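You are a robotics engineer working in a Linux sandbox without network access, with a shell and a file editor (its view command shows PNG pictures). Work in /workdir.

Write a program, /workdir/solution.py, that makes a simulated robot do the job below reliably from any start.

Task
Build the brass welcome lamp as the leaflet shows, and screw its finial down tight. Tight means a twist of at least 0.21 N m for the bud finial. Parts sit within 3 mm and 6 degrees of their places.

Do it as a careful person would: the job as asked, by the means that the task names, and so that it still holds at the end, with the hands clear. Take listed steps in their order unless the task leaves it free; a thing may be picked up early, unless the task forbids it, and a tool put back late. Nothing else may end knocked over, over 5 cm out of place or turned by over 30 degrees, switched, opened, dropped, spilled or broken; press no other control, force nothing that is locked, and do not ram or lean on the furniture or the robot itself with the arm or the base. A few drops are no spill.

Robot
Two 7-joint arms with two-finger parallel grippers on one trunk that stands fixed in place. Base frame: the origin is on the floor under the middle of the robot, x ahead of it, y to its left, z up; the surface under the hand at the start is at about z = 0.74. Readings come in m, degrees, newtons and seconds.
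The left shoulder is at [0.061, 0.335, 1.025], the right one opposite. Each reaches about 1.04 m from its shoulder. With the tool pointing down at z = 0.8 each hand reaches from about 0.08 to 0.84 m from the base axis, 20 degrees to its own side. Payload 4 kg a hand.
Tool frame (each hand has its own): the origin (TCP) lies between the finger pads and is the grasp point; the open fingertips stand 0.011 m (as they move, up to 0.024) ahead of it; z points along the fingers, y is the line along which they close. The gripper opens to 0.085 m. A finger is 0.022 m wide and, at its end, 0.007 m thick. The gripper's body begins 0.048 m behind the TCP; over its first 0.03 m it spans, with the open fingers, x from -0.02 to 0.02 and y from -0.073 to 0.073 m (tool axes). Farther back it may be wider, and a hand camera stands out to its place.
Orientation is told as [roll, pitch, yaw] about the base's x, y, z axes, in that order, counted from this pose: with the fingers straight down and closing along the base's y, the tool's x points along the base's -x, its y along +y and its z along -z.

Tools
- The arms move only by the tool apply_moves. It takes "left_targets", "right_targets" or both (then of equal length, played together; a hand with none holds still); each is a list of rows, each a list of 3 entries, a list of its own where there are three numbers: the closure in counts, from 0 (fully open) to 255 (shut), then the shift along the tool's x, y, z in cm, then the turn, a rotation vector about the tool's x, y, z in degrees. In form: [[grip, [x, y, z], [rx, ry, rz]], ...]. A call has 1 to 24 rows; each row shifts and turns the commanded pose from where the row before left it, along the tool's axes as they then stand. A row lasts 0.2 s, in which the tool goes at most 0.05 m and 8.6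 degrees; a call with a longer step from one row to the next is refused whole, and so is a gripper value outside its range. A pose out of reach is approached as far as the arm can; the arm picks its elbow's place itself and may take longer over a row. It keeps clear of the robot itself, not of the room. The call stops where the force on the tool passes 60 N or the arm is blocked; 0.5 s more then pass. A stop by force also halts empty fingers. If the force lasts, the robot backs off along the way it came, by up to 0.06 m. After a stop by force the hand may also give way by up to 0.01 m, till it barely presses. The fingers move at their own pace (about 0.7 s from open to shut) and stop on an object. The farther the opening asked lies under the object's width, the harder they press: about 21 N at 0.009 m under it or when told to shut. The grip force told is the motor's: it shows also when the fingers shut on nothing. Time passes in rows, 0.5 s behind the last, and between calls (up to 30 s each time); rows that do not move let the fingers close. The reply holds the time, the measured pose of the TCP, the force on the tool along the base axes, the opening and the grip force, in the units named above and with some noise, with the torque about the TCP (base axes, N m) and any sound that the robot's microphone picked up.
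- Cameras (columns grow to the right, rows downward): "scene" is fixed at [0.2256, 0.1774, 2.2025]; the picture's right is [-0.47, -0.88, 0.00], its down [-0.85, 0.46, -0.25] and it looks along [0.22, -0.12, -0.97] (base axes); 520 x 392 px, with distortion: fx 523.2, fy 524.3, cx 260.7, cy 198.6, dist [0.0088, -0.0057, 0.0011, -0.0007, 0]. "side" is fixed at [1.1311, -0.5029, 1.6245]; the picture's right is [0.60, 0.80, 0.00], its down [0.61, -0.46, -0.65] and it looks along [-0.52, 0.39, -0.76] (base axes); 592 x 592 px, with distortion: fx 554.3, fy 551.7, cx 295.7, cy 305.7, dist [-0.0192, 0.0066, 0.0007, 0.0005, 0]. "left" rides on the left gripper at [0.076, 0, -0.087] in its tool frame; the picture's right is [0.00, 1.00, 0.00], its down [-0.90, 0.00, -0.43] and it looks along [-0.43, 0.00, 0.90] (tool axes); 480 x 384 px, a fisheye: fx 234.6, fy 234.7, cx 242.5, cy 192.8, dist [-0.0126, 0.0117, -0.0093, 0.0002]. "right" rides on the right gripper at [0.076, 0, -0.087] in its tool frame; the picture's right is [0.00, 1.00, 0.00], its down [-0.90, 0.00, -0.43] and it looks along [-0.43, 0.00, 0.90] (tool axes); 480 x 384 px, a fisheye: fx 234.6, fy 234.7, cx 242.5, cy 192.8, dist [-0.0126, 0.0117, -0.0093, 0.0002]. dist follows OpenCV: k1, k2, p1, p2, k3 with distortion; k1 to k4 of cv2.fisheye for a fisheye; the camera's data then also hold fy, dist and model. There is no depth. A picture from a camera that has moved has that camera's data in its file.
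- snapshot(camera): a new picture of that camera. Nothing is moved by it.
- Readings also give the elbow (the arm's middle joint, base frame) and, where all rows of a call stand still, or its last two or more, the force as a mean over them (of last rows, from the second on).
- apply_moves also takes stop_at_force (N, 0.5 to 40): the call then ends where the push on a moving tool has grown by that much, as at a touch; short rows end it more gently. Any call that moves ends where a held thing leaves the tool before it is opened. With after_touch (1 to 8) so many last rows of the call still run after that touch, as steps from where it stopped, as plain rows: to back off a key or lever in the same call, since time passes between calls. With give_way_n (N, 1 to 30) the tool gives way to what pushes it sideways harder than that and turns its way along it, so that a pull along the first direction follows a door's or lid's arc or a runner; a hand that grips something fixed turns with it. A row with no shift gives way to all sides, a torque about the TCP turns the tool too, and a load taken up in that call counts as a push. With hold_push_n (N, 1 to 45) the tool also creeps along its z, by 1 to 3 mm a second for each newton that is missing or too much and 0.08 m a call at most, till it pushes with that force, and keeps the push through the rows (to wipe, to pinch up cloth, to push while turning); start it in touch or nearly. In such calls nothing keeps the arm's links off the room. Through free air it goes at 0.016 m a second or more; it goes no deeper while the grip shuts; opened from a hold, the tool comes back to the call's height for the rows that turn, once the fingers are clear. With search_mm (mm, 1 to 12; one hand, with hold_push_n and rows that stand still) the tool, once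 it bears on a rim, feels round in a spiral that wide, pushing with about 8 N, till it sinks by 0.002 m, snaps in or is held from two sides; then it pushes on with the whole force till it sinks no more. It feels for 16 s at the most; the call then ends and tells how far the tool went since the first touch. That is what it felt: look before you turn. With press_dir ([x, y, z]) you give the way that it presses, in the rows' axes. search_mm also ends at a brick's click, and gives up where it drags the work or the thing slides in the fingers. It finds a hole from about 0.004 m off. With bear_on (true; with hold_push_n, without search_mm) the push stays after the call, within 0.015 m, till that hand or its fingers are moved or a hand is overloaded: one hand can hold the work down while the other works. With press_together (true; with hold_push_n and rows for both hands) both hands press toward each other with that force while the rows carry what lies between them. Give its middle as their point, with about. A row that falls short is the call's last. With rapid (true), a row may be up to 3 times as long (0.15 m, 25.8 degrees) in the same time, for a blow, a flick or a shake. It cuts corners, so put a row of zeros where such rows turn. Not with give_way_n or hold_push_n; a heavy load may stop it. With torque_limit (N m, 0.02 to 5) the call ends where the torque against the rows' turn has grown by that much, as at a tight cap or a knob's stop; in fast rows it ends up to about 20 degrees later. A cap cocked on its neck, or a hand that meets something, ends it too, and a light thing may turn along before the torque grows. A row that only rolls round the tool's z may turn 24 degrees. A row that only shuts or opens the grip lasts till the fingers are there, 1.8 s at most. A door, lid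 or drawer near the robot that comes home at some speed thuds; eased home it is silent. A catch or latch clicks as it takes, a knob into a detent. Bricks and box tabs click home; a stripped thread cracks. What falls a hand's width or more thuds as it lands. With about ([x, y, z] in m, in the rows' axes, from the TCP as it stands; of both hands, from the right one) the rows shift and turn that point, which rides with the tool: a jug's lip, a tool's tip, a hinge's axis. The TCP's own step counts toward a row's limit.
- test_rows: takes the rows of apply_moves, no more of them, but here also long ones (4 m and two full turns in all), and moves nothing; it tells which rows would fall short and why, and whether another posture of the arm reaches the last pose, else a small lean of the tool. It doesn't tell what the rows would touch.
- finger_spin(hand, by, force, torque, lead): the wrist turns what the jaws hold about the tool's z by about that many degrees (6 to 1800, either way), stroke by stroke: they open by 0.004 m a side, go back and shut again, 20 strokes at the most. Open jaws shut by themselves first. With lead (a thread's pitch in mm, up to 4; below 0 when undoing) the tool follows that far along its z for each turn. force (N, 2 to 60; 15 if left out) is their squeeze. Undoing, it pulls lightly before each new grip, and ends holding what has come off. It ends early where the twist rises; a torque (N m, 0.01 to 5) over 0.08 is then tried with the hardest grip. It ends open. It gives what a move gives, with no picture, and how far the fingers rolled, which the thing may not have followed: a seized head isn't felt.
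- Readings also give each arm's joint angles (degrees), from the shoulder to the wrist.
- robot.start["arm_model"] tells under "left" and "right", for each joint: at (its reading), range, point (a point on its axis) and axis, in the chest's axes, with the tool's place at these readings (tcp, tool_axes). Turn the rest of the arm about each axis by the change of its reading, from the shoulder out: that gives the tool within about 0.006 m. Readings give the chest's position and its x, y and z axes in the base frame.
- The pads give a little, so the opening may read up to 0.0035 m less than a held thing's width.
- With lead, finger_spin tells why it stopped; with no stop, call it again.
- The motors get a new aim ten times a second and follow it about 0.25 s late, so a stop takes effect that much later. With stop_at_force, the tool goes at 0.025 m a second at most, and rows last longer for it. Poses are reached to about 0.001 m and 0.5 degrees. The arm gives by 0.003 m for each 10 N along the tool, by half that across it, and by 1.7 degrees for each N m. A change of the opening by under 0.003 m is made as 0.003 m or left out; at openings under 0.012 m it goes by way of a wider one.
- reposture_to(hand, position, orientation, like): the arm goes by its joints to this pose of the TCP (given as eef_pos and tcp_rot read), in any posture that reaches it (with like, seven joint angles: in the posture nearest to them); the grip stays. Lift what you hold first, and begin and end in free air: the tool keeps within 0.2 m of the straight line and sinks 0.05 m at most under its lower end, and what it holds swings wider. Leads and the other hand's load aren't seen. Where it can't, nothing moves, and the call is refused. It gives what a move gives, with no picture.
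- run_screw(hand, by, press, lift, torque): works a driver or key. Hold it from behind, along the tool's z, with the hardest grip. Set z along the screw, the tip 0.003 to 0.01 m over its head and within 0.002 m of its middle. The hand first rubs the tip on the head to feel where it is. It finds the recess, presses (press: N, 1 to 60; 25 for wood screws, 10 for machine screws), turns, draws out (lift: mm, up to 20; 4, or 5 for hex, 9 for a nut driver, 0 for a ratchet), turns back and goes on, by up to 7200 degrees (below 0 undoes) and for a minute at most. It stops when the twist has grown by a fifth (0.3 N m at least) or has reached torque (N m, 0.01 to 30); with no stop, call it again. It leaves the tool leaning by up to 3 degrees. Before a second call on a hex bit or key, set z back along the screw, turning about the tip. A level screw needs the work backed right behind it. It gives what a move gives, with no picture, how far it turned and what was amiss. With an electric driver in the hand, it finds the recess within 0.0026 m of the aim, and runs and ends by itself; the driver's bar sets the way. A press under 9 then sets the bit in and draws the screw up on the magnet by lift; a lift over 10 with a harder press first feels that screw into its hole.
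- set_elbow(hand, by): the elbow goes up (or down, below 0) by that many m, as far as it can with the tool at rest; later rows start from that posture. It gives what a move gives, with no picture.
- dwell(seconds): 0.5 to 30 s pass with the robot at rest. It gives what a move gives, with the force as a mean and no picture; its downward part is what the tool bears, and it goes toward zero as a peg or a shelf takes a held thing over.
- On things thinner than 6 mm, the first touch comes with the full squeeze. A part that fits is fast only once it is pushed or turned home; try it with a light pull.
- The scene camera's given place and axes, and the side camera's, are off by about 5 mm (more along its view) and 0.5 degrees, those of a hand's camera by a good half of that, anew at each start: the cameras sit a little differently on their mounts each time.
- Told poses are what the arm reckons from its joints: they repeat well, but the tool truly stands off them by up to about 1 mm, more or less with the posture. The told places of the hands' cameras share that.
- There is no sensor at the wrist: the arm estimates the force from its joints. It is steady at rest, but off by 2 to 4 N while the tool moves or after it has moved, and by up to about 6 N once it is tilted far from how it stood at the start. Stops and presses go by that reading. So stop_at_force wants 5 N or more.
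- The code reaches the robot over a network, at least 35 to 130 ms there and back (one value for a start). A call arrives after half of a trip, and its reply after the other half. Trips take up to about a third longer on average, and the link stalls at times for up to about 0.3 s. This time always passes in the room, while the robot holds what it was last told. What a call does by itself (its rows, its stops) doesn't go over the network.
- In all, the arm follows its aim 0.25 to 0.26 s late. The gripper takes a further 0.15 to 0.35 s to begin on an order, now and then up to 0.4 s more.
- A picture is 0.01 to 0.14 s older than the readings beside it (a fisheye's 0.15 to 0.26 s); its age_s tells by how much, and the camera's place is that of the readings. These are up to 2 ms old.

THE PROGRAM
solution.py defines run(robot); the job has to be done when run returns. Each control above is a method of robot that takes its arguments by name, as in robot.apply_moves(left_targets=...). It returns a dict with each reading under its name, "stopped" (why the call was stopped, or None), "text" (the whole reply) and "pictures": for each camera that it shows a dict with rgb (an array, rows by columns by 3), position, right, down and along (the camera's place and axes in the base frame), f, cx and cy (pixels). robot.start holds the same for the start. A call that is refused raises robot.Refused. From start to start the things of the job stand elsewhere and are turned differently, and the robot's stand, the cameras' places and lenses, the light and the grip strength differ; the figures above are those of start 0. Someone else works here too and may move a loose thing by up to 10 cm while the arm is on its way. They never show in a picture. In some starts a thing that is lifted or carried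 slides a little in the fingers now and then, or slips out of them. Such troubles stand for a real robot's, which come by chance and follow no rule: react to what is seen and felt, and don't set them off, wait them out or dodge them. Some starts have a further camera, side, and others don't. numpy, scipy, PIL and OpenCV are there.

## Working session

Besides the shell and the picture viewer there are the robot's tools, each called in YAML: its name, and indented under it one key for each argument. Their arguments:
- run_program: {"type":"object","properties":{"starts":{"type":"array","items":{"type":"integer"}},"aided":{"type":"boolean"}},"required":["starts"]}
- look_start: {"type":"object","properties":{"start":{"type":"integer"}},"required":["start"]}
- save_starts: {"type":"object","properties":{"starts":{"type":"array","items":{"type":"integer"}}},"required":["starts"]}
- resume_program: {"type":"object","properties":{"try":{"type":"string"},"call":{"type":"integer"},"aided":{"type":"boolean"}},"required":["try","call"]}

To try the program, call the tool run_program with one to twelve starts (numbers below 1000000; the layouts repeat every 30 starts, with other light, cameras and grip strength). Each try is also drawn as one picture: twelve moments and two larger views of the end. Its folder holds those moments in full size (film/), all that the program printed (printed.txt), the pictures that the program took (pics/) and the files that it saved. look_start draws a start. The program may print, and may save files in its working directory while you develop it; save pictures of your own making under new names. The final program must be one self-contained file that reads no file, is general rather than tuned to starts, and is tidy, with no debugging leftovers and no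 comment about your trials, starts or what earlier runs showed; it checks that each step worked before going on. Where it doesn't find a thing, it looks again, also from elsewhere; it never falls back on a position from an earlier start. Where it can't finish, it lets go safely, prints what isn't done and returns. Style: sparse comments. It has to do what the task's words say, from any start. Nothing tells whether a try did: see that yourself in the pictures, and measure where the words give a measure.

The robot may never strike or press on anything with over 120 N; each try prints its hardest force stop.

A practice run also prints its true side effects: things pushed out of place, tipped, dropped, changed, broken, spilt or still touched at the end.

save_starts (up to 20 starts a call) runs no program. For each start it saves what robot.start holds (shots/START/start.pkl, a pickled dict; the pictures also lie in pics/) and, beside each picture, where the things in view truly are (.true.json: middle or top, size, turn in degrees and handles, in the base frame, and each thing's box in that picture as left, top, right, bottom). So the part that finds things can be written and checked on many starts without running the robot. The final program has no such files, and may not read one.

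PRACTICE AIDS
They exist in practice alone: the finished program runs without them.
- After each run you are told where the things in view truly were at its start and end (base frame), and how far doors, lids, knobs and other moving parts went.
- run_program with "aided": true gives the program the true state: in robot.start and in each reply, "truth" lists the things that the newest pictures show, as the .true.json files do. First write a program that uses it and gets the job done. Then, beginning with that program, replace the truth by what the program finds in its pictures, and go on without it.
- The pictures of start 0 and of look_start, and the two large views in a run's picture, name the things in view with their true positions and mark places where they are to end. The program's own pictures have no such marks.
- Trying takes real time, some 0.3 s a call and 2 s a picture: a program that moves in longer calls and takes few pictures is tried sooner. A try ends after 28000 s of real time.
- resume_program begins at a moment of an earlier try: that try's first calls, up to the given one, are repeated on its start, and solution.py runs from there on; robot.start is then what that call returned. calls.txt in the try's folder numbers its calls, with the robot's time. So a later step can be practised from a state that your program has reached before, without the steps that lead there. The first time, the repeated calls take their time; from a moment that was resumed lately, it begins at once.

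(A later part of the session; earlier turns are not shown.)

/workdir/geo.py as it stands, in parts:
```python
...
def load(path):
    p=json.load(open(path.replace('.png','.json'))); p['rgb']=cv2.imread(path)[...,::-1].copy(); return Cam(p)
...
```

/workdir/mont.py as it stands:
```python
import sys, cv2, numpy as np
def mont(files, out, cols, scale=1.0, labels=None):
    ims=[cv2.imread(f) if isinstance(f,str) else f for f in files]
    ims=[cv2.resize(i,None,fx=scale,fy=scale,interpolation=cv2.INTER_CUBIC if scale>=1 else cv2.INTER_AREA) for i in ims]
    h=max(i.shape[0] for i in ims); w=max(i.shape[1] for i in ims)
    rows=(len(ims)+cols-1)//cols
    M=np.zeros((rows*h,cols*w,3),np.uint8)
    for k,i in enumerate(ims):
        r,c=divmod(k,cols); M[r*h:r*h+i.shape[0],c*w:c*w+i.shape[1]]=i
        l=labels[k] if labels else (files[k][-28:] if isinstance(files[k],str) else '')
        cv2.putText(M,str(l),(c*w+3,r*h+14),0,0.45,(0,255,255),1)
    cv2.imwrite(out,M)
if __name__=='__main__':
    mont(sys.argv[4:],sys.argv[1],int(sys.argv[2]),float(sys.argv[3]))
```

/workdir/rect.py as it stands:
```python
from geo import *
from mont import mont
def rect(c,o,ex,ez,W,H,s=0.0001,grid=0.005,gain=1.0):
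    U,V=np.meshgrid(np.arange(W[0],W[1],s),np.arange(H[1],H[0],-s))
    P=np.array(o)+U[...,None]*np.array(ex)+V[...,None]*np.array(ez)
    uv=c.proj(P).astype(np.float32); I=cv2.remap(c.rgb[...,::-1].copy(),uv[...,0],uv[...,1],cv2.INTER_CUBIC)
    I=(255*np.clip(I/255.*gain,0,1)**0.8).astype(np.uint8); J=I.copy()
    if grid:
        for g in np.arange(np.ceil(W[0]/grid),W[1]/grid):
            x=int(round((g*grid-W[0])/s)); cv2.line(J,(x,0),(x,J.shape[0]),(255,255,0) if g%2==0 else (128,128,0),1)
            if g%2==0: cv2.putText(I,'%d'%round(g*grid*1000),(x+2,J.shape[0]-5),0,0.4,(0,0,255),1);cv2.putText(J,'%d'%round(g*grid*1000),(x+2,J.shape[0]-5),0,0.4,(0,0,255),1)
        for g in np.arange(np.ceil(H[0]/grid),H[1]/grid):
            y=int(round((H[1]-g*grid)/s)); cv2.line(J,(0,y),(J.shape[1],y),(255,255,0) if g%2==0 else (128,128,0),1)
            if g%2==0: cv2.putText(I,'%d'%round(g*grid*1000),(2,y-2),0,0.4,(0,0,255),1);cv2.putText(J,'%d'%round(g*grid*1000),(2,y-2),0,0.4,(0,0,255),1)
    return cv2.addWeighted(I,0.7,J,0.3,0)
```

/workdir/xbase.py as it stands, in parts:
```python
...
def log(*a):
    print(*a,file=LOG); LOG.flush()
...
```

View /workdir/v/a.png

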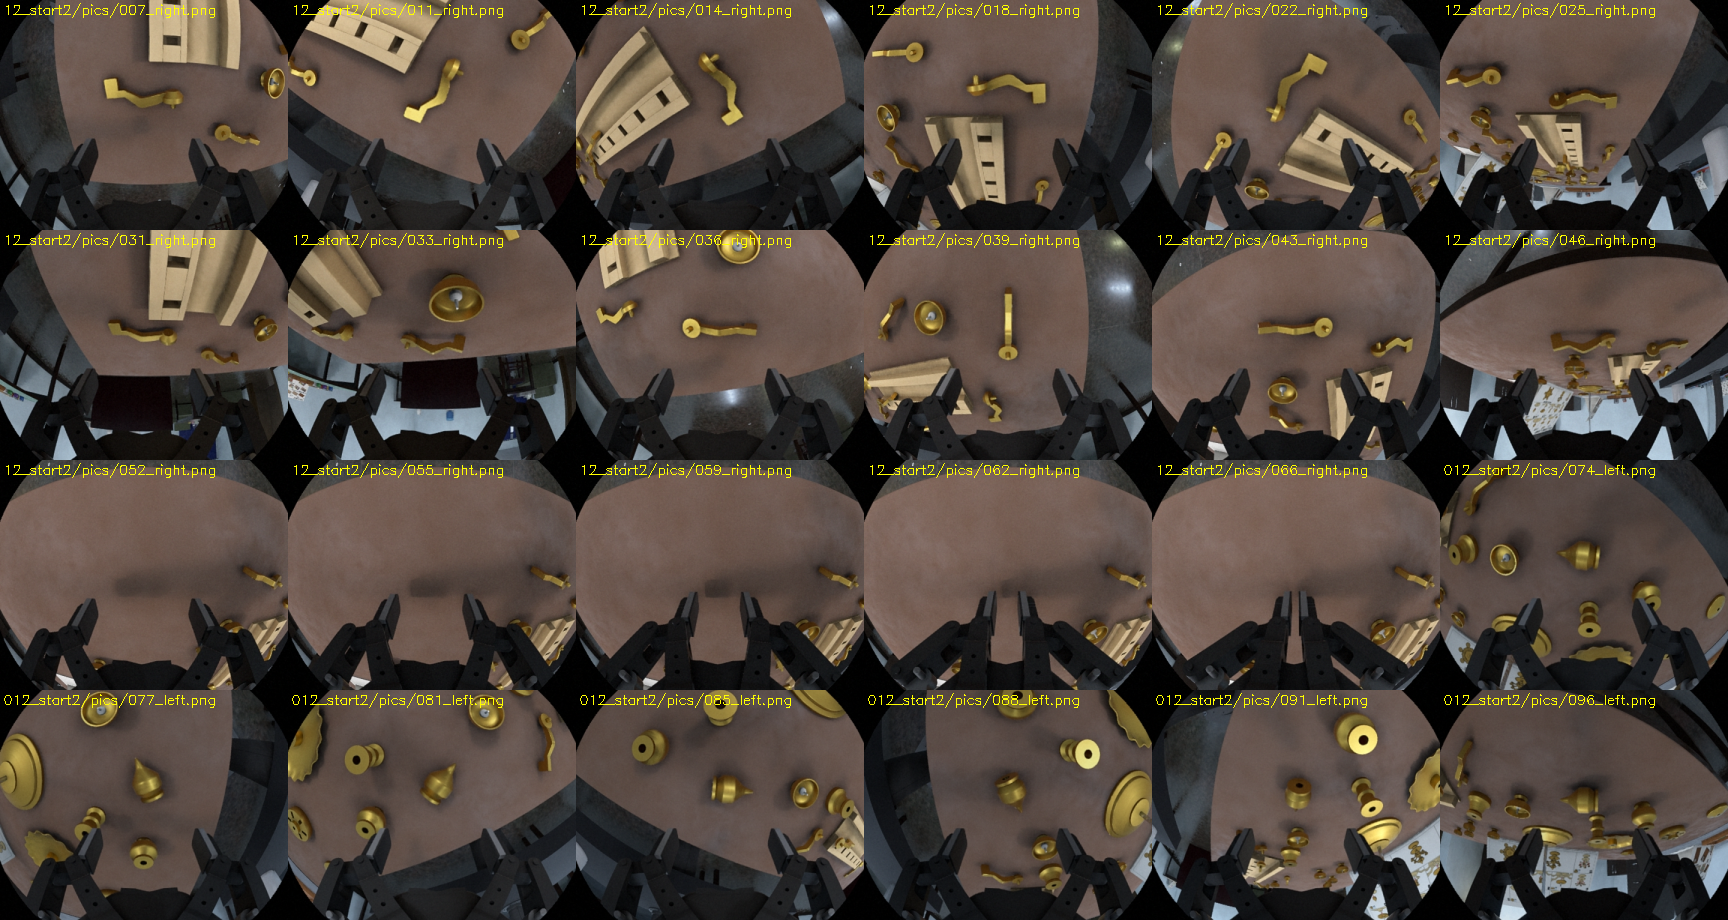

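```bash
cd /workdir; python3 - <<'E'
from rect import *
P='runs/012_start2/pics/'
a=np.radians(6); ex=np.array([np.cos(a),np.sin(a),0]); ez=np.array([np.sin(a),-np.cos(a),0])
ims=[rect(load(P+f),[0.435,-0.462,0.749],ex,ez,(-0.05,0.05),(-0.028,0.028),0.00013,0.005,1.2) for f in ('007_right.png','018_right.png')]
a=np.radians(-82); ex=np.array([np.cos(a),np.sin(a),0]); ez=np.array([np.sin(a),-np.cos(a),0])
ims+=[rect(load(P+f),[0.44,0.035,0.756],ex,ez,(-0.05,0.05),(-0.028,0.028),0.00013,0.005,1.3) for f in ('074_left.png','085_left.png')]
a=np.radians(168); ex=np.array([np.cos(a),np.sin(a),0]); ez=np.array([0,0,1.])
ims+=[rect(load(P+f),[0.565,-0.518,0.74],ex,ez,(-0.05,0.05),(-0.015,0.041),0.00013,0.005,1.5) for f in ('033_right.png','046_right.png')]
mont(ims,'v/a.png',2)
E
```

```text
(no output)
```

View /workdir/v/a.png

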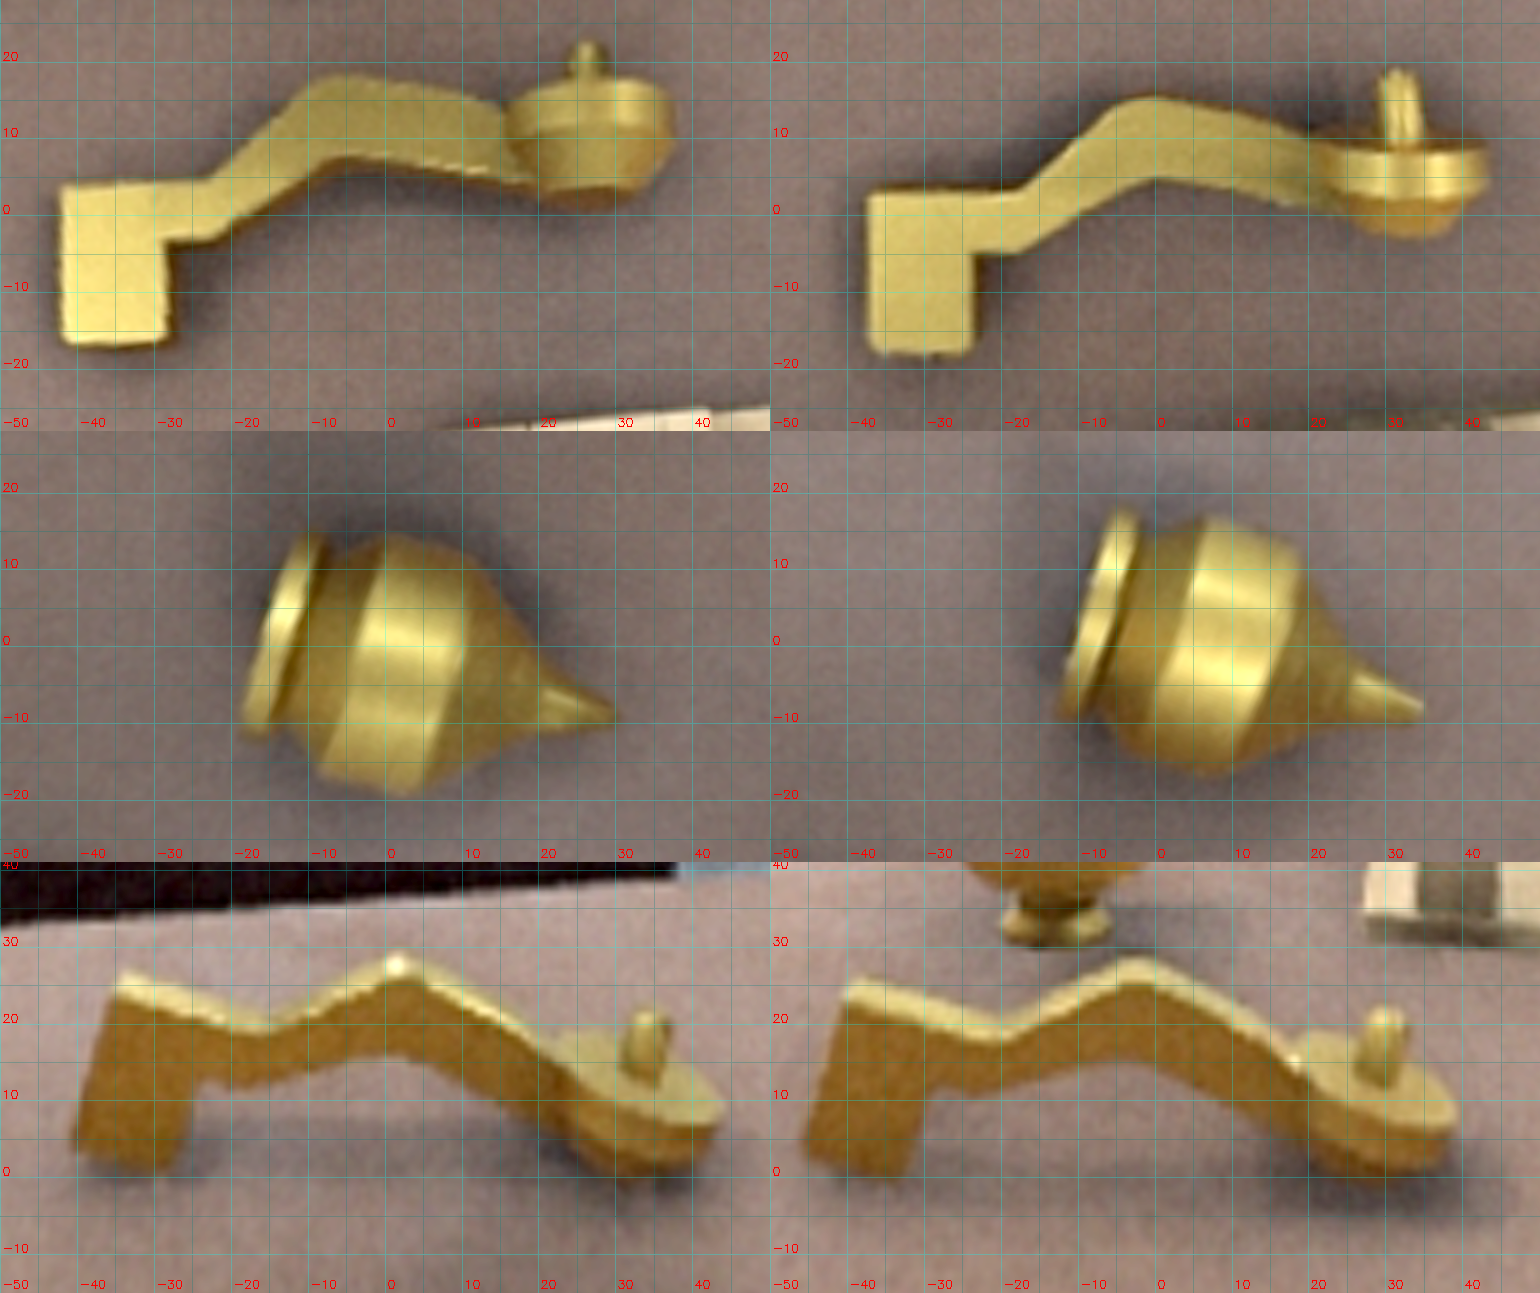

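```bash
cd /workdir; python3 - <<'E'
import cv2
from mont import mont
def crop(f,cx,cy,w=130,h=90):
    i=cv2.imread('runs/'+f); i=cv2.copyMakeBorder(i,200,200,200,200,0); return (255*((i[cy+200-h:cy+200+h,cx+200-w:cx+200+w]/255.*1.25).clip(0,1))**0.85).astype('uint8')
F=['007_start0/pics/%03d_right.png'%k for k in (222,225,228,255,258,262,117,121,153,156)]+['008_start4/pics/%03d_left.png'%k for k in (206,209,221,224,214,217,198,202)]
mont([cv2.imread('runs/'+f)[40:300] for f in F],'v/a.png',4,0.95,[f[-14:] for f in F])
E
```

```text
(no output)
```

View /workdir/v/a.png

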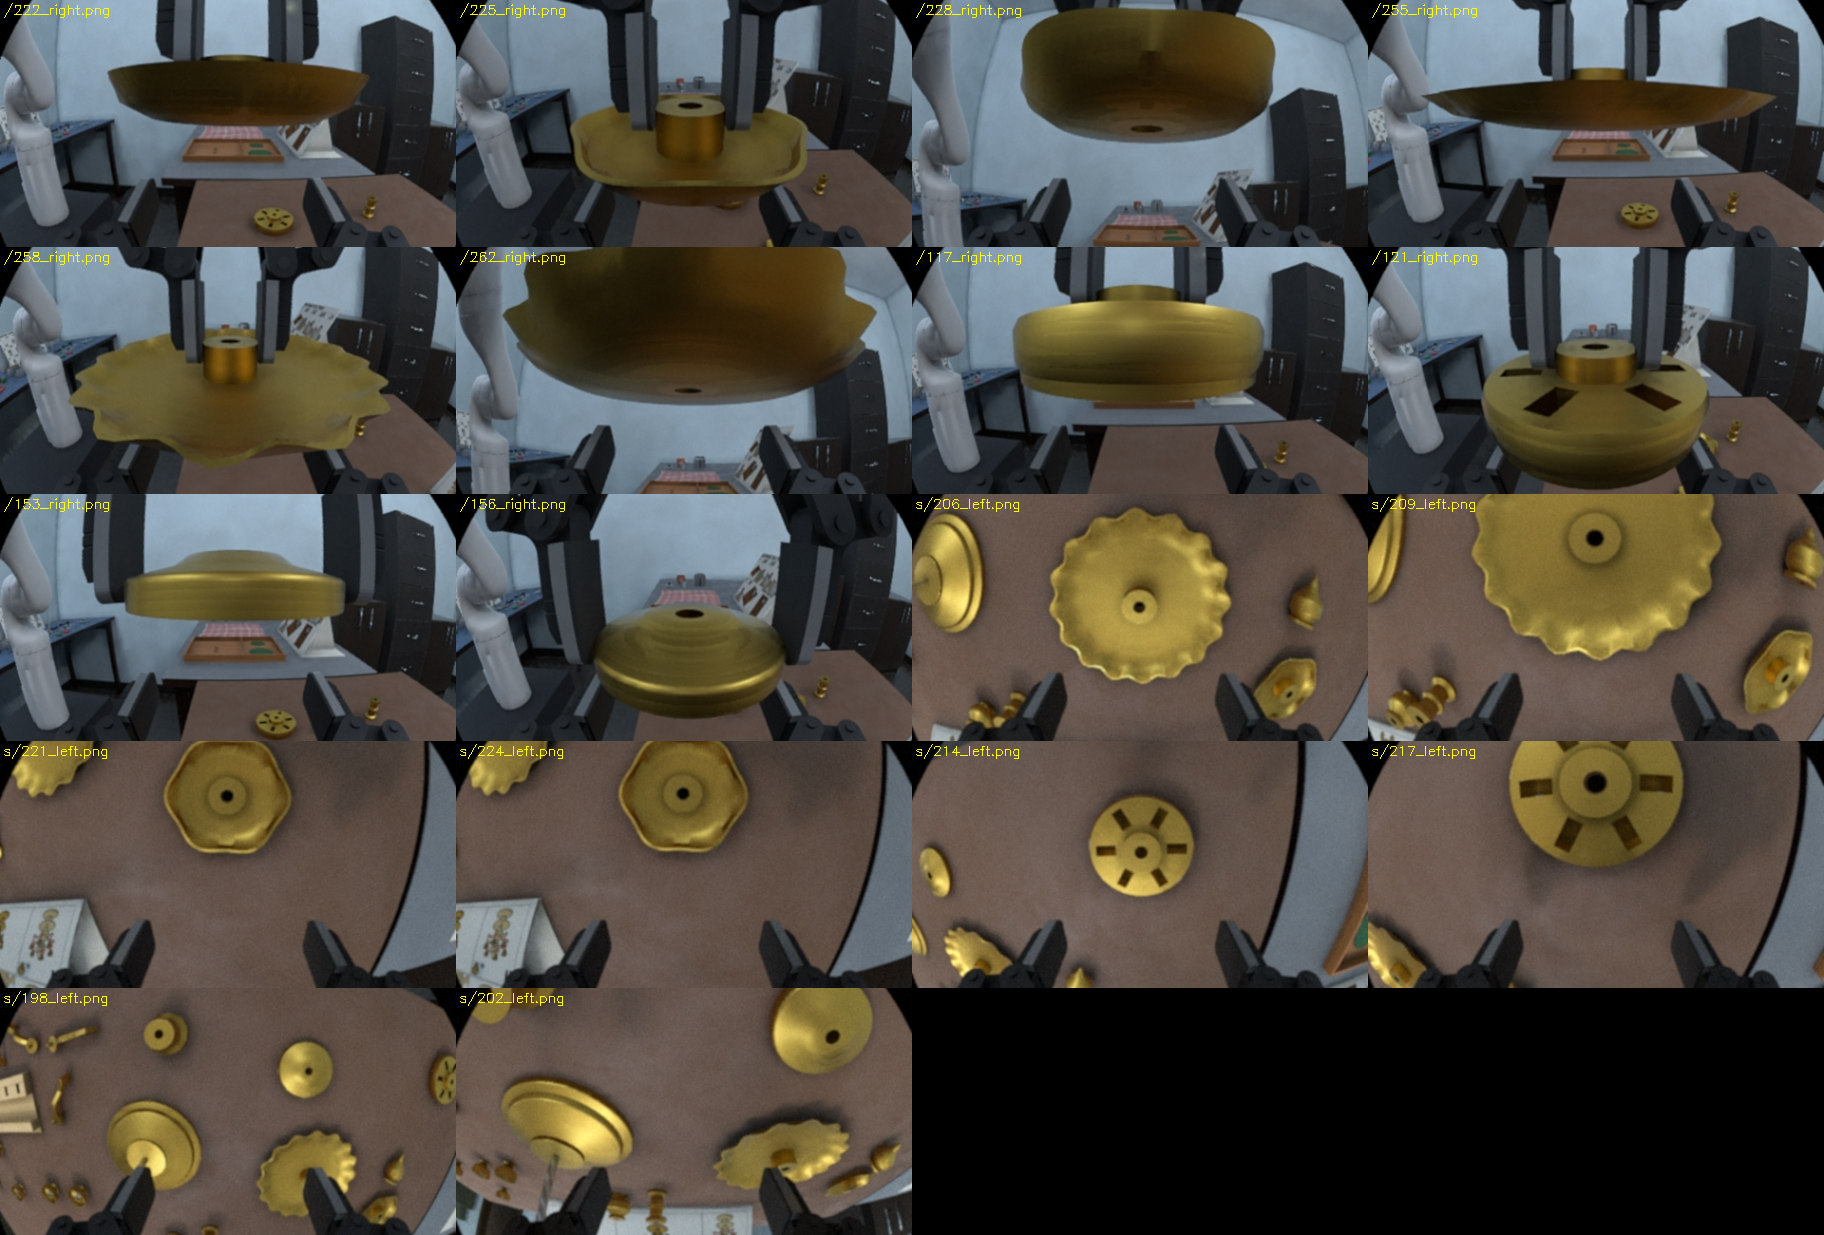

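```bash
mkdir -p /workdir/src; cd /workdir; cat > src/a_geometry.py <<'E'
"""Builds the brass welcome lamp. Lengths are in mm, angles in degrees, poses are 4x4 matrices."""
import itertools
import math

import cv2
import numpy as np
from scipy import ndimage
from scipy.spatial.transform import Rotation

TABLE = 740.0
X, Y, Z = np.eye(3)


# ---------------------------------------------------------------- geometry

def shift(*offset):
    pose = np.eye(4)
    pose[:3, 3] = np.ravel(offset)
    return pose


def turn(axis, angle):
    pose = np.eye(4)
    pose[:3, :3] = cv2.Rodrigues(np.asarray(axis, float) * math.radians(angle))[0]
    return pose


def inverse(pose):
    back = np.eye(4)
    back[:3, :3] = pose[:3, :3].T
    back[:3, 3] = -pose[:3, :3].T @ pose[:3, 3]
    return back


def carry(pose, points):
    return np.asarray(points) @ pose[:3, :3].T + pose[:3, 3]


def uncarry(pose, points):
    return (np.asarray(points) - pose[:3, 3]) @ pose[:3, :3]


def length(vectors):
    return np.sqrt(np.einsum('...i,...i', vectors, vectors))


def unit(vectors):
    return vectors / (length(vectors)[..., None] + 1e-12)


def heading(vector):
    return math.degrees(math.atan2(vector[1], vector[0]))


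def wrap(angle, period=360.0):
    return (angle + period / 2) % period - period / 2


def angle_between(a, b):
    return math.degrees(math.acos(np.clip(unit(a) @ unit(b), -1, 1)))


def rotation_of(pose):
    return np.degrees(Rotation.from_matrix(pose[:3, :3]).as_rotvec())


def nudged(pose, step, pivot):
    """The pose shifted by step[:3] and turned by step[3:] about the pivot, in the outer axes."""
    return shift(pivot + step[:3]) @ turn(step[3:], 1) @ shift(-pivot) @ pose


def step_between(old, new, centre):
    return np.r_[carry(new, centre) - carry(old, centre), rotation_of(new @ inverse(old))]


def box_distance(points, low, high):
    gap = np.maximum(low - points, points - high)
    return length(np.maximum(gap, 0)) + np.minimum(gap.max(-1), 0)

E
cat > src/b_shapes.py <<'E'

# ---------------------------------------------------------------- shapes of the things

class Outline:
    """A closed anticlockwise polygon with a table of signed distances to it."""
    CELL, RIM = 0.25, 10.0

    def __init__(self, corners):
        self.corners = np.array(corners, float)
        self.low = self.corners.min(0) - self.RIM
        self.high = self.corners.max(0) + self.RIM
        axes = [np.arange(a, b + 2 * self.CELL, self.CELL) for a, b in zip(self.low, self.high)]
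        grid = np.stack(np.meshgrid(*axes, indexing='ij'), -1)
        nearest, inside = np.full(grid.shape[:2], 1e9), np.zeros(grid.shape[:2], bool)
        for a, b in zip(self.corners, np.roll(self.corners, -1, 0)):
            side, offset = b - a, grid - a
            if max(abs(a[0]), abs(b[0])) > 0.02:
                part = np.clip(offset @ side / (side @ side), 0, 1)
                nearest = np.minimum(nearest, length(offset - part[..., None] * side))
            if side[1]:
                crosses = (a[1] > grid[..., 1]) != (b[1] > grid[..., 1])
                inside ^= crosses & (offset[..., 0] < offset[..., 1] * side[0] / side[1])
        self.table = np.where(inside, -nearest, nearest).astype(np.float32)

    def distance(self, u, v):
        cu, cv = np.clip(u, self.low[0], self.high[0]), np.clip(v, self.low[1], self.high[1])
        i = ((cu - self.low[0]) / self.CELL + 0.5).astype(int)
        j = ((cv - self.low[1]) / self.CELL + 0.5).astype(int)
        return self.table[i, j] + np.hypot(u - cu, v - cv)


class Turned:
    """A body of revolution about z; a corner's third number is the depth of the lobes there."""

    def __init__(self, profile, lobes=0, x=0.0):
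        self.profile = np.array([(*corner, 0)[:3] for corner in profile], float)
        self.lobes, self.x = lobes, x
        self.outline = Outline(self.profile[:, :2])

    def distance(self, points):
        x, y = points[..., 0] - self.x, points[..., 1]
        radius = np.hypot(x, y)
        if self.lobes:
            plain = self.profile[self.profile[:, 2] == 0, 0].max()
            outer, _, depth = self.profile[self.profile[:, 0].argmax()]
            radius = radius - np.cos(self.lobes * np.arctan2(y, x)) * np.interp(radius, (plain, outer), (0, depth))
        return self.outline.distance(radius, points[..., 2])

    def rings(self, count):
        angle = np.arange(count) * 2 * np.pi / count
        radius = self.profile[:, :1] + self.profile[:, 2:] * np.cos(self.lobes * angle)
        height = np.broadcast_to(self.profile[:, 1:2], radius.shape)
        return np.stack([self.x + radius * np.cos(angle), radius * np.sin(angle), height], -1)

    def edges(self):
        """Both ends of each mesh edge and the normals of the two faces that meet in it."""
        grid = self.rings(96 if self.profile[:, 0].max() > 35 else 48)
        onward, around = np.roll(grid, -1, 0), np.roll(grid, -1, 1)
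        normal = unit(np.cross(around - onward, np.roll(around, -1, 0) - grid))
        both = ([grid, around, np.roll(normal, 1, 0), normal], [onward, grid, np.roll(normal, 1, 1), normal])
        edges = np.concatenate([np.stack(part, 2).reshape(-1, 4, 3) for part in both])
        return edges[np.hypot(edges[:, :2, 0] - self.x, edges[:, :2, 1]).max(1) > 0.1]


class Slab:
    """A polygon in x and z drawn out along y."""

    def __init__(self, corners, width):
        self.outline, self.width = Outline(corners), width

    def distance(self, points):
        flat = self.outline.distance(points[..., 0], points[..., 2])
        across = np.abs(points[..., 1]) - self.width / 2
        return np.hypot(np.maximum(flat, 0), np.maximum(across, 0)) + np.minimum(np.maximum(flat, across), 0)

    def edges(self):
        corner = np.insert(self.outline.corners, 1, 0, 1)
        onward, half = np.roll(corner, -1, 0), Y * self.width / 2
        normal = unit(np.cross(Y, onward - corner))
        face = np.broadcast_to(Y, normal.shape)
        parts = ([corner + half, onward + half, normal, face], [onward - half, corner - half, normal, -face],
                 [corner - half, corner + half, np.roll(normal, 1, 0), normal])
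        return np.concatenate([np.stack(part, 1) for part in parts])


class Shape:
    """Solids, the ways they rest on a table (roll, pitch), and the turn about z that changes nothing."""

    def __init__(self, name, solids, rests=((0, 0),), period=0.0, marks=()):
        self.name, self.solids, self.period = name, solids, period
        edges = np.concatenate([solid.edges() for solid in solids])
        edges = np.concatenate([edges, np.reshape(marks, (-1, 4, 3))])
        pieces = np.ceil(length(edges[:, 1] - edges[:, 0]) / 2.6).astype(int)
        share = np.concatenate([(np.arange(n) + 0.5) / n for n in pieces])[:, None]
        edges, pieces = np.repeat(edges, pieces, 0), np.repeat(pieces, pieces)
        points = edges[:, 0] + share * (edges[:, 1] - edges[:, 0])
        bare = self.distance(points) > -0.3
        self.points, self.faces = points[bare], edges[bare, 2:]
        self.along = ((edges[:, 1] - edges[:, 0]) / pieces[:, None])[bare]
        self.sharp = np.einsum('ni,ni->n', self.faces[:, 0], self.faces[:, 1]) < 0.72
        self.low, self.high = self.points.min(0), self.points.max(0)
        self.centre = (self.low + self.high) / 2
        self.radius = length(self.points - self.centre).max()
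        self.skin = self.sample_skin(3.0 if self.radius < 100 else 5.0)
        self.rests = [self.lying(turn(Y, pitch) @ turn(X, roll)) for roll, pitch in rests]

    def distance(self, points):
        return np.min([solid.distance(points) for solid in self.solids], 0)

    def sample_skin(self, spacing):
        axes = [np.linspace(a, b, int((b - a) / spacing) + 2) for a, b in zip(self.low, self.high)]
        grid = np.stack(np.meshgrid(*axes), -1).reshape(-1, 3)
        points = np.concatenate([self.points, grid[np.abs(self.distance(grid) + 0.7) < 1.0]])
        return points[np.unique(np.floor(points / spacing), axis=0, return_index=True)[1]]

    def lying(self, tilt):
        """The pose with that tilt whose lowest point is at height 0 and whose centre is over the origin."""
        centre = carry(tilt, self.centre)
        return shift(-centre[0], -centre[1], -carry(tilt, self.points)[:, 2].min()) @ tilt


def sleeve(profile, lobes=0):
    return Turned([(BORE, 0), *profile, (BORE, profile[-1][1])], lobes)


def slot_rims():
    corners = [(SLOT_AT + a * SLOT_LENGTH / 2, b * SLOT_WIDTH / 2, HUB_DECK)
               for a, b in ((-1, -1), (1, -1), (1, 1), (-1, 1))]
    rims = [carry(turn(Z, angle), corners) for angle in range(0, 360, 60)]
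    return [(a, b, Z, unit(np.cross(Z, b - a))) for rim in rims for a, b in zip(rim, np.roll(rim, -1, 0))]


AXIS = 0.01
BORE = 4.5
ROD_RADIUS, ROD_TOP, FOOT_DECK = 4.0, 236.0, 28.0
HUB_DECK, SLOT_AT, SLOT_LENGTH, SLOT_WIDTH = 18.0, 26.5, 15.0, 7.6
TENON_LENGTH, TENON_DEPTH, ARM_WIDTH = 13.6, 13.3, 6.7
PEG_AT, PAD_TOP = 62.4, 28.0
FLIPPED = ((0, 0), (0, 180))

FOOT = Shape('foot', [
    Turned([(AXIS, 0), (66, 0), (66, 6), (58, 7), (58, 10), (24, 24), (24, FOOT_DECK), (AXIS, FOOT_DECK)]),
    Turned([(AXIS, 20), (ROD_RADIUS, 20), (ROD_RADIUS, ROD_TOP - 1), (3, ROD_TOP), (AXIS, ROD_TOP)])])
BELL = Shape('bell sleeve', [sleeve([(23, 0), (23, 7), (16, 13), (12, 25), (11.5, 27), (14.5, 31), (14.5, 35)])],
             FLIPPED + ((0, 107),))
LARGE_DISH = Shape('large dish', [sleeve([(13, 0), (45, 3), (60, 8), (71, 14, 3), (69, 14, 3), (58, 10), (44, 6),
                                          (13, 4), (13, 18)], 16)], FLIPPED, 22.5)
BALL = Shape('ball sleeve', [sleeve([(14, 0), (14, 4), (11, 6), (19.5, 15), (19.5, 25), (11, 34), (14, 36), (14, 40)])],
             ((0, 0), (0, 90)))
HUB = Shape('hub', [sleeve([(37, 0), (37, 2), (39, 8), (39, 15), (37.5, HUB_DECK), (13.5, HUB_DECK), (13.5, 25)])],
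            FLIPPED + ((0, 90),), 60, slot_rims())
CAP = Shape('hub cap', [sleeve([(31, 0), (31, 7), (18, 11), (14, 14)])], FLIPPED)
SPOOL = Shape('spool sleeve', [sleeve([(14, 0), (14, 4), (9, 8), (9, 20), (12, 22), (12, 25), (9, 27), (9, 38),
                                       (14, 42), (14, 46)])], ((0, 0), (0, 90)))
SMALL_DISH = Shape('small dish', [sleeve([(13, 0), (30, 3), (40, 9), (43.5, 18, 2.5), (41, 18, 2.5), (37, 10), (28, 6),
                                          (12.5, 4), (12.5, 20)], 6)], FLIPPED, 60)
FINIAL = Shape('finial', [Turned([(4, 0), (14, 0), (14, 3), (11.5, 3.5), (16.5, 11.5), (16.5, 23), (3.5, 37), (1, 47),
                                  (AXIS, 47), (AXIS, 14), (4, 14)])], ((0, 0), (0, 90), (0, 127)))
CUP = Shape('oil cup', [Turned([(3.7, 0), (11, 0), (11, 2.5), (8.5, 5), (9, 9), (19.5, 17), (19.5, 26), (17.5, 26),
                                (17, 18), (8, 13), (AXIS, 13), (AXIS, 11), (3.7, 11)])], FLIPPED + ((0, 60),))
ARM = Shape('arm', [
    Slab([(-6.8, 0), (6.8, 0), (6.8, TENON_DEPTH), (13, TENON_DEPTH), (26, 21.5), (31, 22.5), (58, 18.5), (58, 27),
          (38, 32.3), (30, 33.3), (25, 31.5), (12.5, 21), (-6.8, 21)], ARM_WIDTH),
    Turned([(AXIS, 16), (6, 16), (11, 21.5), (11, PAD_TOP), (2.6, PAD_TOP), (2.6, 36.5), (1.6, 38), (AXIS, 38)],
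           x=PEG_AT)], ((0, 16), (90, -6), (-90, -6)), 360)
RACK = Shape('rack', [Slab([(-52, 0), (52, 0), (52, 20), (24, 20), (20, 6), (-20, 6), (-24, 20), (-52, 20)], 240)],
             period=360)

E
cat > src/c_vision.py <<'E'

# ---------------------------------------------------------------- the hand's own shape

def tip_depth(opening):
    return math.sqrt(57.15 ** 2 - (opening / 2 - 5.35) ** 2) - 32.4


def hand_boxes(opening):
    """Low and high corners in the tool frame; the two finger pads come first."""
    tip, side = tip_depth(opening), opening / 2
    paired = [((-11, side, tip - 38), (11, side + 7.5, tip)),
              ((-9, side + 3, tip - 38), (9, side + 14, tip - 5)),
              ((-18, side + 2, tip - 52), (18, side + 17, tip - 33)),
              ((-18, 8, -70), (18, side * 0.3 + 62, tip - 44))]
    boxes = [box for (a, b, c), (d, e, f) in paired for box in (((a, b, c), (d, e, f)), ((a, -e, c), (d, -b, f)))]
    boxes += [((-20, -45, -100), (20, 45, -48)), ((-38, -38, -170), (38, 38, -80)), ((-54, -16, -118), (-30, 16, -82)),
              ((-46, -46, -330), (46, 46, -140)), ((38, -46, -172), (82, 46, -138)), ((38, -16, -140), (99, 16, -92)),
              ((64, -16, -100), (92, 16, -82))]
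    return np.array(boxes, float)


def hidden_by_hand(points, eye, opening, margin):
    """Which of these tool frame points the gripper hides from the eye."""
    boxes = hand_boxes(opening)[:9]
    reach = 1 / (points - eye + 1e-9)[:, None]
    a, b = (boxes[:, 0] - margin - eye) * reach, (boxes[:, 1] + margin - eye) * reach
    enters, leaves = np.minimum(a, b).max(-1), np.maximum(a, b).min(-1)
    return ((enters < leaves) & (enters < 1) & (leaves > 0)).any(1)


# ---------------------------------------------------------------- pictures

class Mount:
    """Where a hand's camera sits in the tool frame: as told, and as calibrated."""

    def __init__(self, told):
        self.told, self.pose = told, told.copy()


def camera_pose(picture):
    pose = shift(np.array(picture['position']) * 1000)
    left, _, right = np.linalg.svd(np.array([picture['right'], picture['down'], picture['along']]).T)
    pose[:3, :3] = left @ right
    return pose


class View:
    """A fisheye picture with maps of its brightness, its yellowness and how much each pixel looks like brass."""

    def __init__(self, picture, mount, opening):
        self.mount, self.opening = mount, opening
        self.tool = camera_pose(picture) @ inverse(mount.told)
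        self.focal = np.array([picture['f'], picture['fy']])
        self.middle = np.array([picture['cx'], picture['cy']])
        self.distortion = np.array(picture['dist'])
        self.rgb = np.asarray(picture['rgb'])
        self.size = np.array(self.rgb.shape[1::-1])
        rgb = cv2.GaussianBlur(self.rgb.astype(np.float32), (0, 0), 0.55)
        light, yellow = rgb.mean(-1), rgb @ np.float32([-0.24, 1, -0.76])
        smooth = cv2.GaussianBlur(rgb, (0, 0), 0.6)
        total = smooth.sum(-1) + 20
        self.hue = smooth @ np.float32([-0.24, 1, -0.76]) / total
        self.red = (smooth[..., 0] - smooth[..., 2]) / total
        self.maps = np.dstack([light, 1.5 * yellow, np.clip((self.hue - 0.05) / 0.07, 0, 1)])

    @property
    def pose(self):
        return self.tool @ self.mount.pose

    @property
    def eye(self):
        return carry(self.tool, self.mount.pose[:3, 3])

    def project(self, points):
        local = uncarry(self.pose, points)
        aside = np.hypot(local[..., 0], local[..., 1]) + 1e-9
        angle = np.arctan2(aside, local[..., 2])
        bent = angle * np.polyval(np.r_[self.distortion[::-1], 1], angle * angle)
        return local[..., :2] * (bent / aside)[..., None] * self.focal + self.middle

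    def covers(self, pixels, rim=3):
        framed = ((pixels >= rim) & (pixels <= self.size - 1 - rim)).all(-1)
        return framed & (length(pixels - self.middle) < 1.03 * self.focal[0] - rim)

    def sees(self, points, margin=2.0):
        blocked = hidden_by_hand(uncarry(self.tool, points), self.mount.pose[:3, 3], self.opening, margin)
        return self.covers(self.project(points)) & ~blocked


def read(image, pixels, smooth=cv2.INTER_LINEAR):
    return cv2.remap(image, pixels.astype(np.float32), None, smooth, borderMode=cv2.BORDER_REPLICATE)


# ---------------------------------------------------------------- fitting shapes to edges

RESTING = np.array([20, 20, 0.7, 0.3, 0.3, 30])
LOOSE = np.array([20, 20, 8, 15, 15, 30.0])


class Thing:
    """A shape at a pose; spread is how far off its shift and turn may be."""

    def __init__(self, shape, pose, spread=RESTING):
        self.shape, self.pose, self.spread = shape, pose, spread

    @property
    def centre(self):
        return carry(self.pose, self.shape.centre)

    def distance(self, points):
        return self.shape.distance(uncarry(self.pose, points))

    def pierced(self, starts, ways, depth):
        """Which rays get at least that deep into the thing."""
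        middle = np.einsum('ni,ni->n', self.centre - starts, ways)
        miss = length(starts + ways * middle[:, None] - self.centre)
        half = np.sqrt(np.maximum((self.shape.radius + 1) ** 2 - miss ** 2, 0))
        at, end = np.maximum(middle - half, 0), middle + half
        hit, going = np.zeros(len(starts), bool), np.flatnonzero(end > at)
        starts, ways = uncarry(self.pose, starts), ways @ self.pose[:3, :3]
        while len(going):
            steps = at[going, None] + 1.1 * np.arange(6)
            gap = self.shape.distance(starts[going, None] + ways[going, None] * steps[..., None])
            hit[going] = gap.min(1) < -depth
            at[going] = steps[:, -1] + np.maximum(gap[:, -1] * 0.8, 1.1)
            going = going[~hit[going] & (at[going] < end[going])]
        return hit


class Edges:
    """The edges of a thing that one view should show, and where the picture has them."""

    def __init__(self, thing, view, others=(), creases=True, keep=None, most=260):
        self.thing, self.view = thing, view
        shape = thing.shape
        ways = unit(uncarry(thing.pose, view.eye) - shape.points)
        front = np.einsum('nki,ni->nk', shape.faces, ways) > 0
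        contour = front[:, 0] != front[:, 1]
        chosen = contour | (creases & shape.sharp & front.all(1))
        if keep is not None:
            chosen &= keep(shape.points)
        index = np.flatnonzero(chosen)
        span = length(np.cross(shape.along[index], ways[index]))
        index = index[span > 0.3 * length(shape.along[index])]
        index = index[view.sees(carry(thing.pose, shape.points[index]), 1.5)]
        stride = len(index) // (2 * most) + 1
        index = index[::stride]
        points = carry(thing.pose, shape.points[index])
        ways = unit(view.eye - points)
        across = unit(np.cross(shape.along[index] @ thing.pose[:3, :3].T, ways))
        outward = shape.faces[index].sum(1) @ thing.pose[:3, :3].T
        across *= np.where(np.einsum('ni,ni->n', across, outward) < 0, -1, 1)[:, None]
        shown = ~thing.pierced(points + 1.5 * ways + 0.15 * unit(outward), ways, 0.2)
        for other in others:
            if other is not thing:
                shown &= ~other.pierced(points + 3 * ways, ways, -0.6)
        self.index, points, ways, across = index[shown], points[shown], ways[shown], across[shown]
        self.across = across @ thing.pose[:3, :3]
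        self.outer = contour[self.index] & ~thing.pierced(points + 1.2 * across, -ways, 0.0)
        pixels = length(np.cross(shape.along[self.index] @ thing.pose[:3, :3].T, ways)) * stride
        self.span = np.minimum(pixels * view.focal[0] / length(view.eye - points), 4.0)

    def measure(self, reach, by_colour=False):
        """Sets the offset in pixels of each edge, its weight, and the pixels per mm across it."""
        pose, view = self.thing.pose, self.view
        self.points = carry(pose, self.thing.shape.points[self.index])
        across = self.across @ pose[:3, :3].T
        self.pixels = view.project(self.points)
        tangent = unit(view.project(self.points + 0.1 * self.thing.shape.along[self.index] @ pose[:3, :3].T)
                       - self.pixels)
        self.normal = np.stack([tangent[:, 1], -tangent[:, 0]], 1)
        gain = np.einsum('ni,ni->n', view.project(self.points + 0.1 * across) - self.pixels, self.normal) / 0.1
        self.normal *= np.sign(gain)[:, None]
        self.gain = across * np.abs(gain)[:, None]
        self.offset, found = find_edges(view.maps, self.pixels, self.normal, reach, self.outer, by_colour)
        self.weight = self.span * found * (self.outer if by_colour else np.where(self.outer, 1.0, 0.6))

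    def slopes(self, pivot):
        return np.hstack([self.gain, np.cross(self.points - pivot, self.gain) * math.radians(1)])

    def robust_weight(self, offset, scale):
        """Weights that ignore stray matches; a whole view is never trusted beyond about 0.1 pixel."""
        weight = self.weight * np.maximum(1 - (offset / scale) ** 2, 0) ** 2
        return weight * 150 / (150 + self.span.sum())


def find_edges(maps, pixels, normals, reach, outer, by_colour):
    if not len(pixels):
        return np.zeros(0), np.zeros(0)
    steps = np.arange(-math.ceil(2 * reach) - 2, math.ceil(2 * reach) + 3) * 0.5
    profile = read(maps, pixels[:, None] + normals[:, None] * steps[:, None], cv2.INTER_CUBIC)
    slope, steps = profile[:, 2:] - profile[:, :-2], steps[1:-1]
    if by_colour:
        response = np.maximum(-slope[..., 2], 0) * 40
    else:
        response = np.hypot(slope[..., 0], slope[..., 1])
        response *= np.where(outer[:, None] & (slope[..., 2] > 0.08), 0.3, 1)
    inner = response[:, 1:-1]
    peak = (inner >= response[:, :-2]) & (inner > response[:, 2:])
    best = (np.sqrt(inner) * peak * np.exp(-0.5 * (steps[1:-1] / reach) ** 2)).argmax(1)
    rows = np.arange(len(pixels))
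    before, top, after = (response[rows, best + k] for k in range(3))
    offset = steps[best + 1] + 0.25 * (before - after) / np.minimum(before - 2 * top + after, -1e-6)
    found = peak[rows, best] * np.clip((top - 2.5) / 6, 0, 1)
    return np.where(found > 0, offset, 0), found


def align(thing, edges, reach, prior, by_colour=False):
    """One robust least squares step of the thing's pose toward the edges found."""
    for part in edges:
        part.measure(reach, by_colour)
    pivot = thing.centre
    slopes = [part.slopes(pivot) for part in edges]
    pull = step_between(thing.pose, prior, thing.shape.centre)
    step = np.zeros(6)
    for scale in np.array([2.0, 1.3, 0.9, 0.7]) * reach:
        matrix, vector = np.diag(thing.spread ** -2.0), pull / thing.spread ** 2
        for part, slope in zip(edges, slopes):
            weight = part.robust_weight(part.offset - slope @ step, max(scale, 1.0))
            matrix, vector = matrix + (slope.T * weight) @ slope, vector + (slope.T * weight) @ part.offset
        step = np.linalg.solve(matrix, vector)
    thing.pose = nudged(thing.pose, step, pivot)
    thing.doubt = np.sqrt(np.diag(np.linalg.inv(matrix)))


def agreement(edges, tolerance, by_colour=False):
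    """The share of the expected edges that the pictures show in the right place."""
    hits = expected = 0.0
    for part in edges:
        part.measure(2 * tolerance, by_colour)
        hits += part.weight @ np.exp(-0.5 * (part.offset / tolerance) ** 2)
        expected += part.span @ (part.outer if by_colour else np.where(part.outer, 1.0, 0.6))
    return hits / (expected + 10)


def fit(thing, views, others=(), coarse=(), fine=(2.5, 1.5, 1.5), keep=None):
    """Moves the thing onto its edges, first by colour alone, and tells how well they agree."""
    prior = thing.pose
    for reaches, by_colour in ((coarse, True), (fine, False)):
        for count, reach in enumerate(reaches):
            if count % 2 == 0:
                edges = [Edges(thing, view, others, not by_colour, keep) for view in views]
            align(thing, edges, reach, prior, by_colour)
    return agreement(edges, 0.8, not fine)

E
cat > dev.py <<'E'
import glob,json,os,sys,time,pickle
import numpy as np, cv2
for f in sorted(glob.glob('/workdir/src/*.py')): exec(compile(open(f).read(),f,'exec'),globals())
from mont import mont
np.set_printoptions(precision=2,suppress=True,linewidth=200)
def pic(f):
    p=json.load(open(f.replace('.png','.json'))); p['rgb']=cv2.imread(f)[...,::-1].copy(); return p
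def told_mount():
    T=shift(76,0,-87); a=math.radians(25.4); T[:3,:3]=np.array([[0,1,0],[-math.cos(a),0,-math.sin(a)],[-math.sin(a),0,math.cos(a)]]).T; return T
def load_run(run,opening=85.3):
    M={h:Mount(told_mount()) for h in ('left','right')}; V={}
    for f in sorted(glob.glob(f'/workdir/runs/{run}/pics/*.png')):
        n,h=os.path.basename(f)[:-4].split('_')
        if h in M and int(n)>0: V[int(n)]=View(pic(f),M[h],opening); V[int(n)].name=f'{n}{h[0]}'
    return M,V
def draw(view,things,others=(),zoom=5,box=None,pad=14,keep=None,size=None):
    E=[Edges(t,view,others,keep=keep) for t in things]
    for e in E: e.measure(2)
    px=np.concatenate([e.pixels for e in E]) if E else np.zeros((0,2))
    if box is None:
        if not len(px): return np.zeros((50,50,3),np.uint8)
        box=np.r_[px.min(0)-pad,px.max(0)+pad].astype(int).clip(0,[479,383,479,383])
    if size: zoom=min(size[0]/(box[2]-box[0]),size[1]/(box[3]-box[1]))
    im=view.rgb[box[1]:box[3],box[0]:box[2],::-1]; im=(255*(im/255.*1.15).clip(0,1)**0.85).astype(np.uint8)
    im=cv2.resize(im,None,fx=zoom,fy=zoom,interpolation=cv2.INTER_CUBIC)
    q=lambda p:tuple(((p-box[:2]+0.5)*zoom-0.5).round().astype(int).tolist())
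    for e in E:
        for p,n,o,w,ou in zip(e.pixels,e.normal,e.offset,e.weight,e.outer):
            if w>0: cv2.line(im,q(p),q(p+n*o),(0,0,255),1)
            cv2.circle(im,q(p),1,((255,255,0) if ou else (255,0,0)) if w>0 else (255,0,255),-1)
    return im
E
python3 - <<'E'
import time; t=time.time()
from dev import *
print(time.time()-t)
for s in (FOOT,BELL,LARGE_DISH,HUB,CUP,ARM,RACK): print(s.name,len(s.points),len(s.skin),s.centre,s.radius)
for s in range(0,30,4):
    st=pickle.load(open(f'shots/{s}/start.pkl','rb'))
    for h in ('left','right'):
        T=shift(np.array(st[h+'_eef_pos'])*1000); T[:3,:3]=Rotation.from_euler('xyz',st[h+'_tcp_rot'],degrees=True).as_matrix()@np.diag([-1,1,-1])
        m=inverse(T)@camera_pose(st['pictures'][h]); print(step_between(told_mount(),m,np.zeros(3)),end=' ')
    print()
E
```

```text
0.7808430194854736
foot 10800 1600 [  0.   0. 118.] 135.1906156177649
bell sleeve 2592 992 [ 0.   0.  17.5] 28.87131577145437
large dish 8448 3752 [ 0. -0.  9.] 73.76539192731688
hub 5676 2096 [ 0.   0.  12.5] 39.238013598078055
oil cup 2352 624 [ 0.  0. 13.] 23.40135582116335
arm 1342 484 [33.3  0.  19. ] 44.42969477475372
rack 956 2379 [ 0.  0. 10.] 131.07464476396646
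[ 0.9  -0.93  0.1  -0.02 -0.02  0.02] [ 0.15  0.2   0.17 -0.02 -0.02  0.1 ] 
[ 1.2   0.57 -0.2  -0.06 -0.07  0.02] [ 0.35  0.22  0.27 -0.05 -0.12  0.01] 
[-0.9  -0.3  -0.1   0.01 -0.13  0.01] [ 0.6  -0.15 -0.2  -0.01 -0.09  0.04] 
[-1.    0.7  -0.4  -0.01 -0.03  0.07] [ 0.8  -0.05  0.4  -0.05 -0.05  0.04] 
[ 1.2   0.71 -0.1  -0.02 -0.04 -0.04] [ 0.15 -0.3   0.07 -0.01 -0.02  0.03] 
[ 1.45 -0.3  -0.44  0.08 -0.06 -0.05] [ 0.05  0.05 -0.13  0.08 -0.06  0.01] 
[ 1.7  -0.44 -0.2   0.02 -0.02  0.01] [ 0.15 -0.03 -0.03  0.05 -0.04  0.06] 
[-1.1   0.   -0.3   0.09 -0.09  0.05] [ 0.4   0.15  0.3   0.14 -0.16  0.02] 
```

```bash
cd /workdir; python3 - <<'E'
from dev import *
import re
for run in ('011_start4','011_start8'):
    M,V=load_run(run)
    P=[np.array(re.search(r'p \[(.*?)\]',l).group(1).split(),float)*1000 for l in open(f'runs/{run}/log.txt') if ' p [' in l]; P=np.array(P)
    for v in V.values():
        k=length(P-v.tool[:3,3]).argmin(); print(v.name,uncarry(v.tool,P[k]).round(1),end=' ')
    print()
E
```

```text
007l [ 0.4 -1.3  0.3] 009l [ 0.3 -1.3  0.3] 012l [ 0.7 -1.1  0.4] 014l [ 0.8 -1.1  0.3] 018l [-0.7  1.4  0.3] 020l [-1.2  1.2  0.2] 022l [-0.8  1.3 -0.1] 025l [-0.5  1.2  0.2] 029r [-0.5 -0.3  0.1] 031r [ 0.1  0.1 -0.2] 033r [ 0.1 -0.2 -0.4] 036r [-0.  -0.2 -0.3] 040r [-0.5  0.3 -0. ] 042r [0.1 0.3 0.1] 044r [-0.   0.3  0.3] 047r [0.  0.4 0.5] 
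007l [-0.4  1.7  0. ] 009l [-0.2  1.3  0.3] 012l [-0.3  1.3  0.1] 014l [-0.4  1.7  0.3] 018l [ 0.1 -1.5  0.2] 020l [ 0.1 -1.4  0.4] 022l [-0.1 -1.3  0.3] 025l [ 0.2 -1.3  0.3] 028r [-0.1  0.1  0. ] 031r [-0.3  0.   0.1] 033r [0.2 0.2 0.2] 035r [-0.   0.  -0.2] 039r [ 0.  -0.5  0.3] 041r [-0.3 -0.2 -0.1] 043r [ 0.  -0.1 -0.1] 046r [-0.1 -0.  -0.2] 
```

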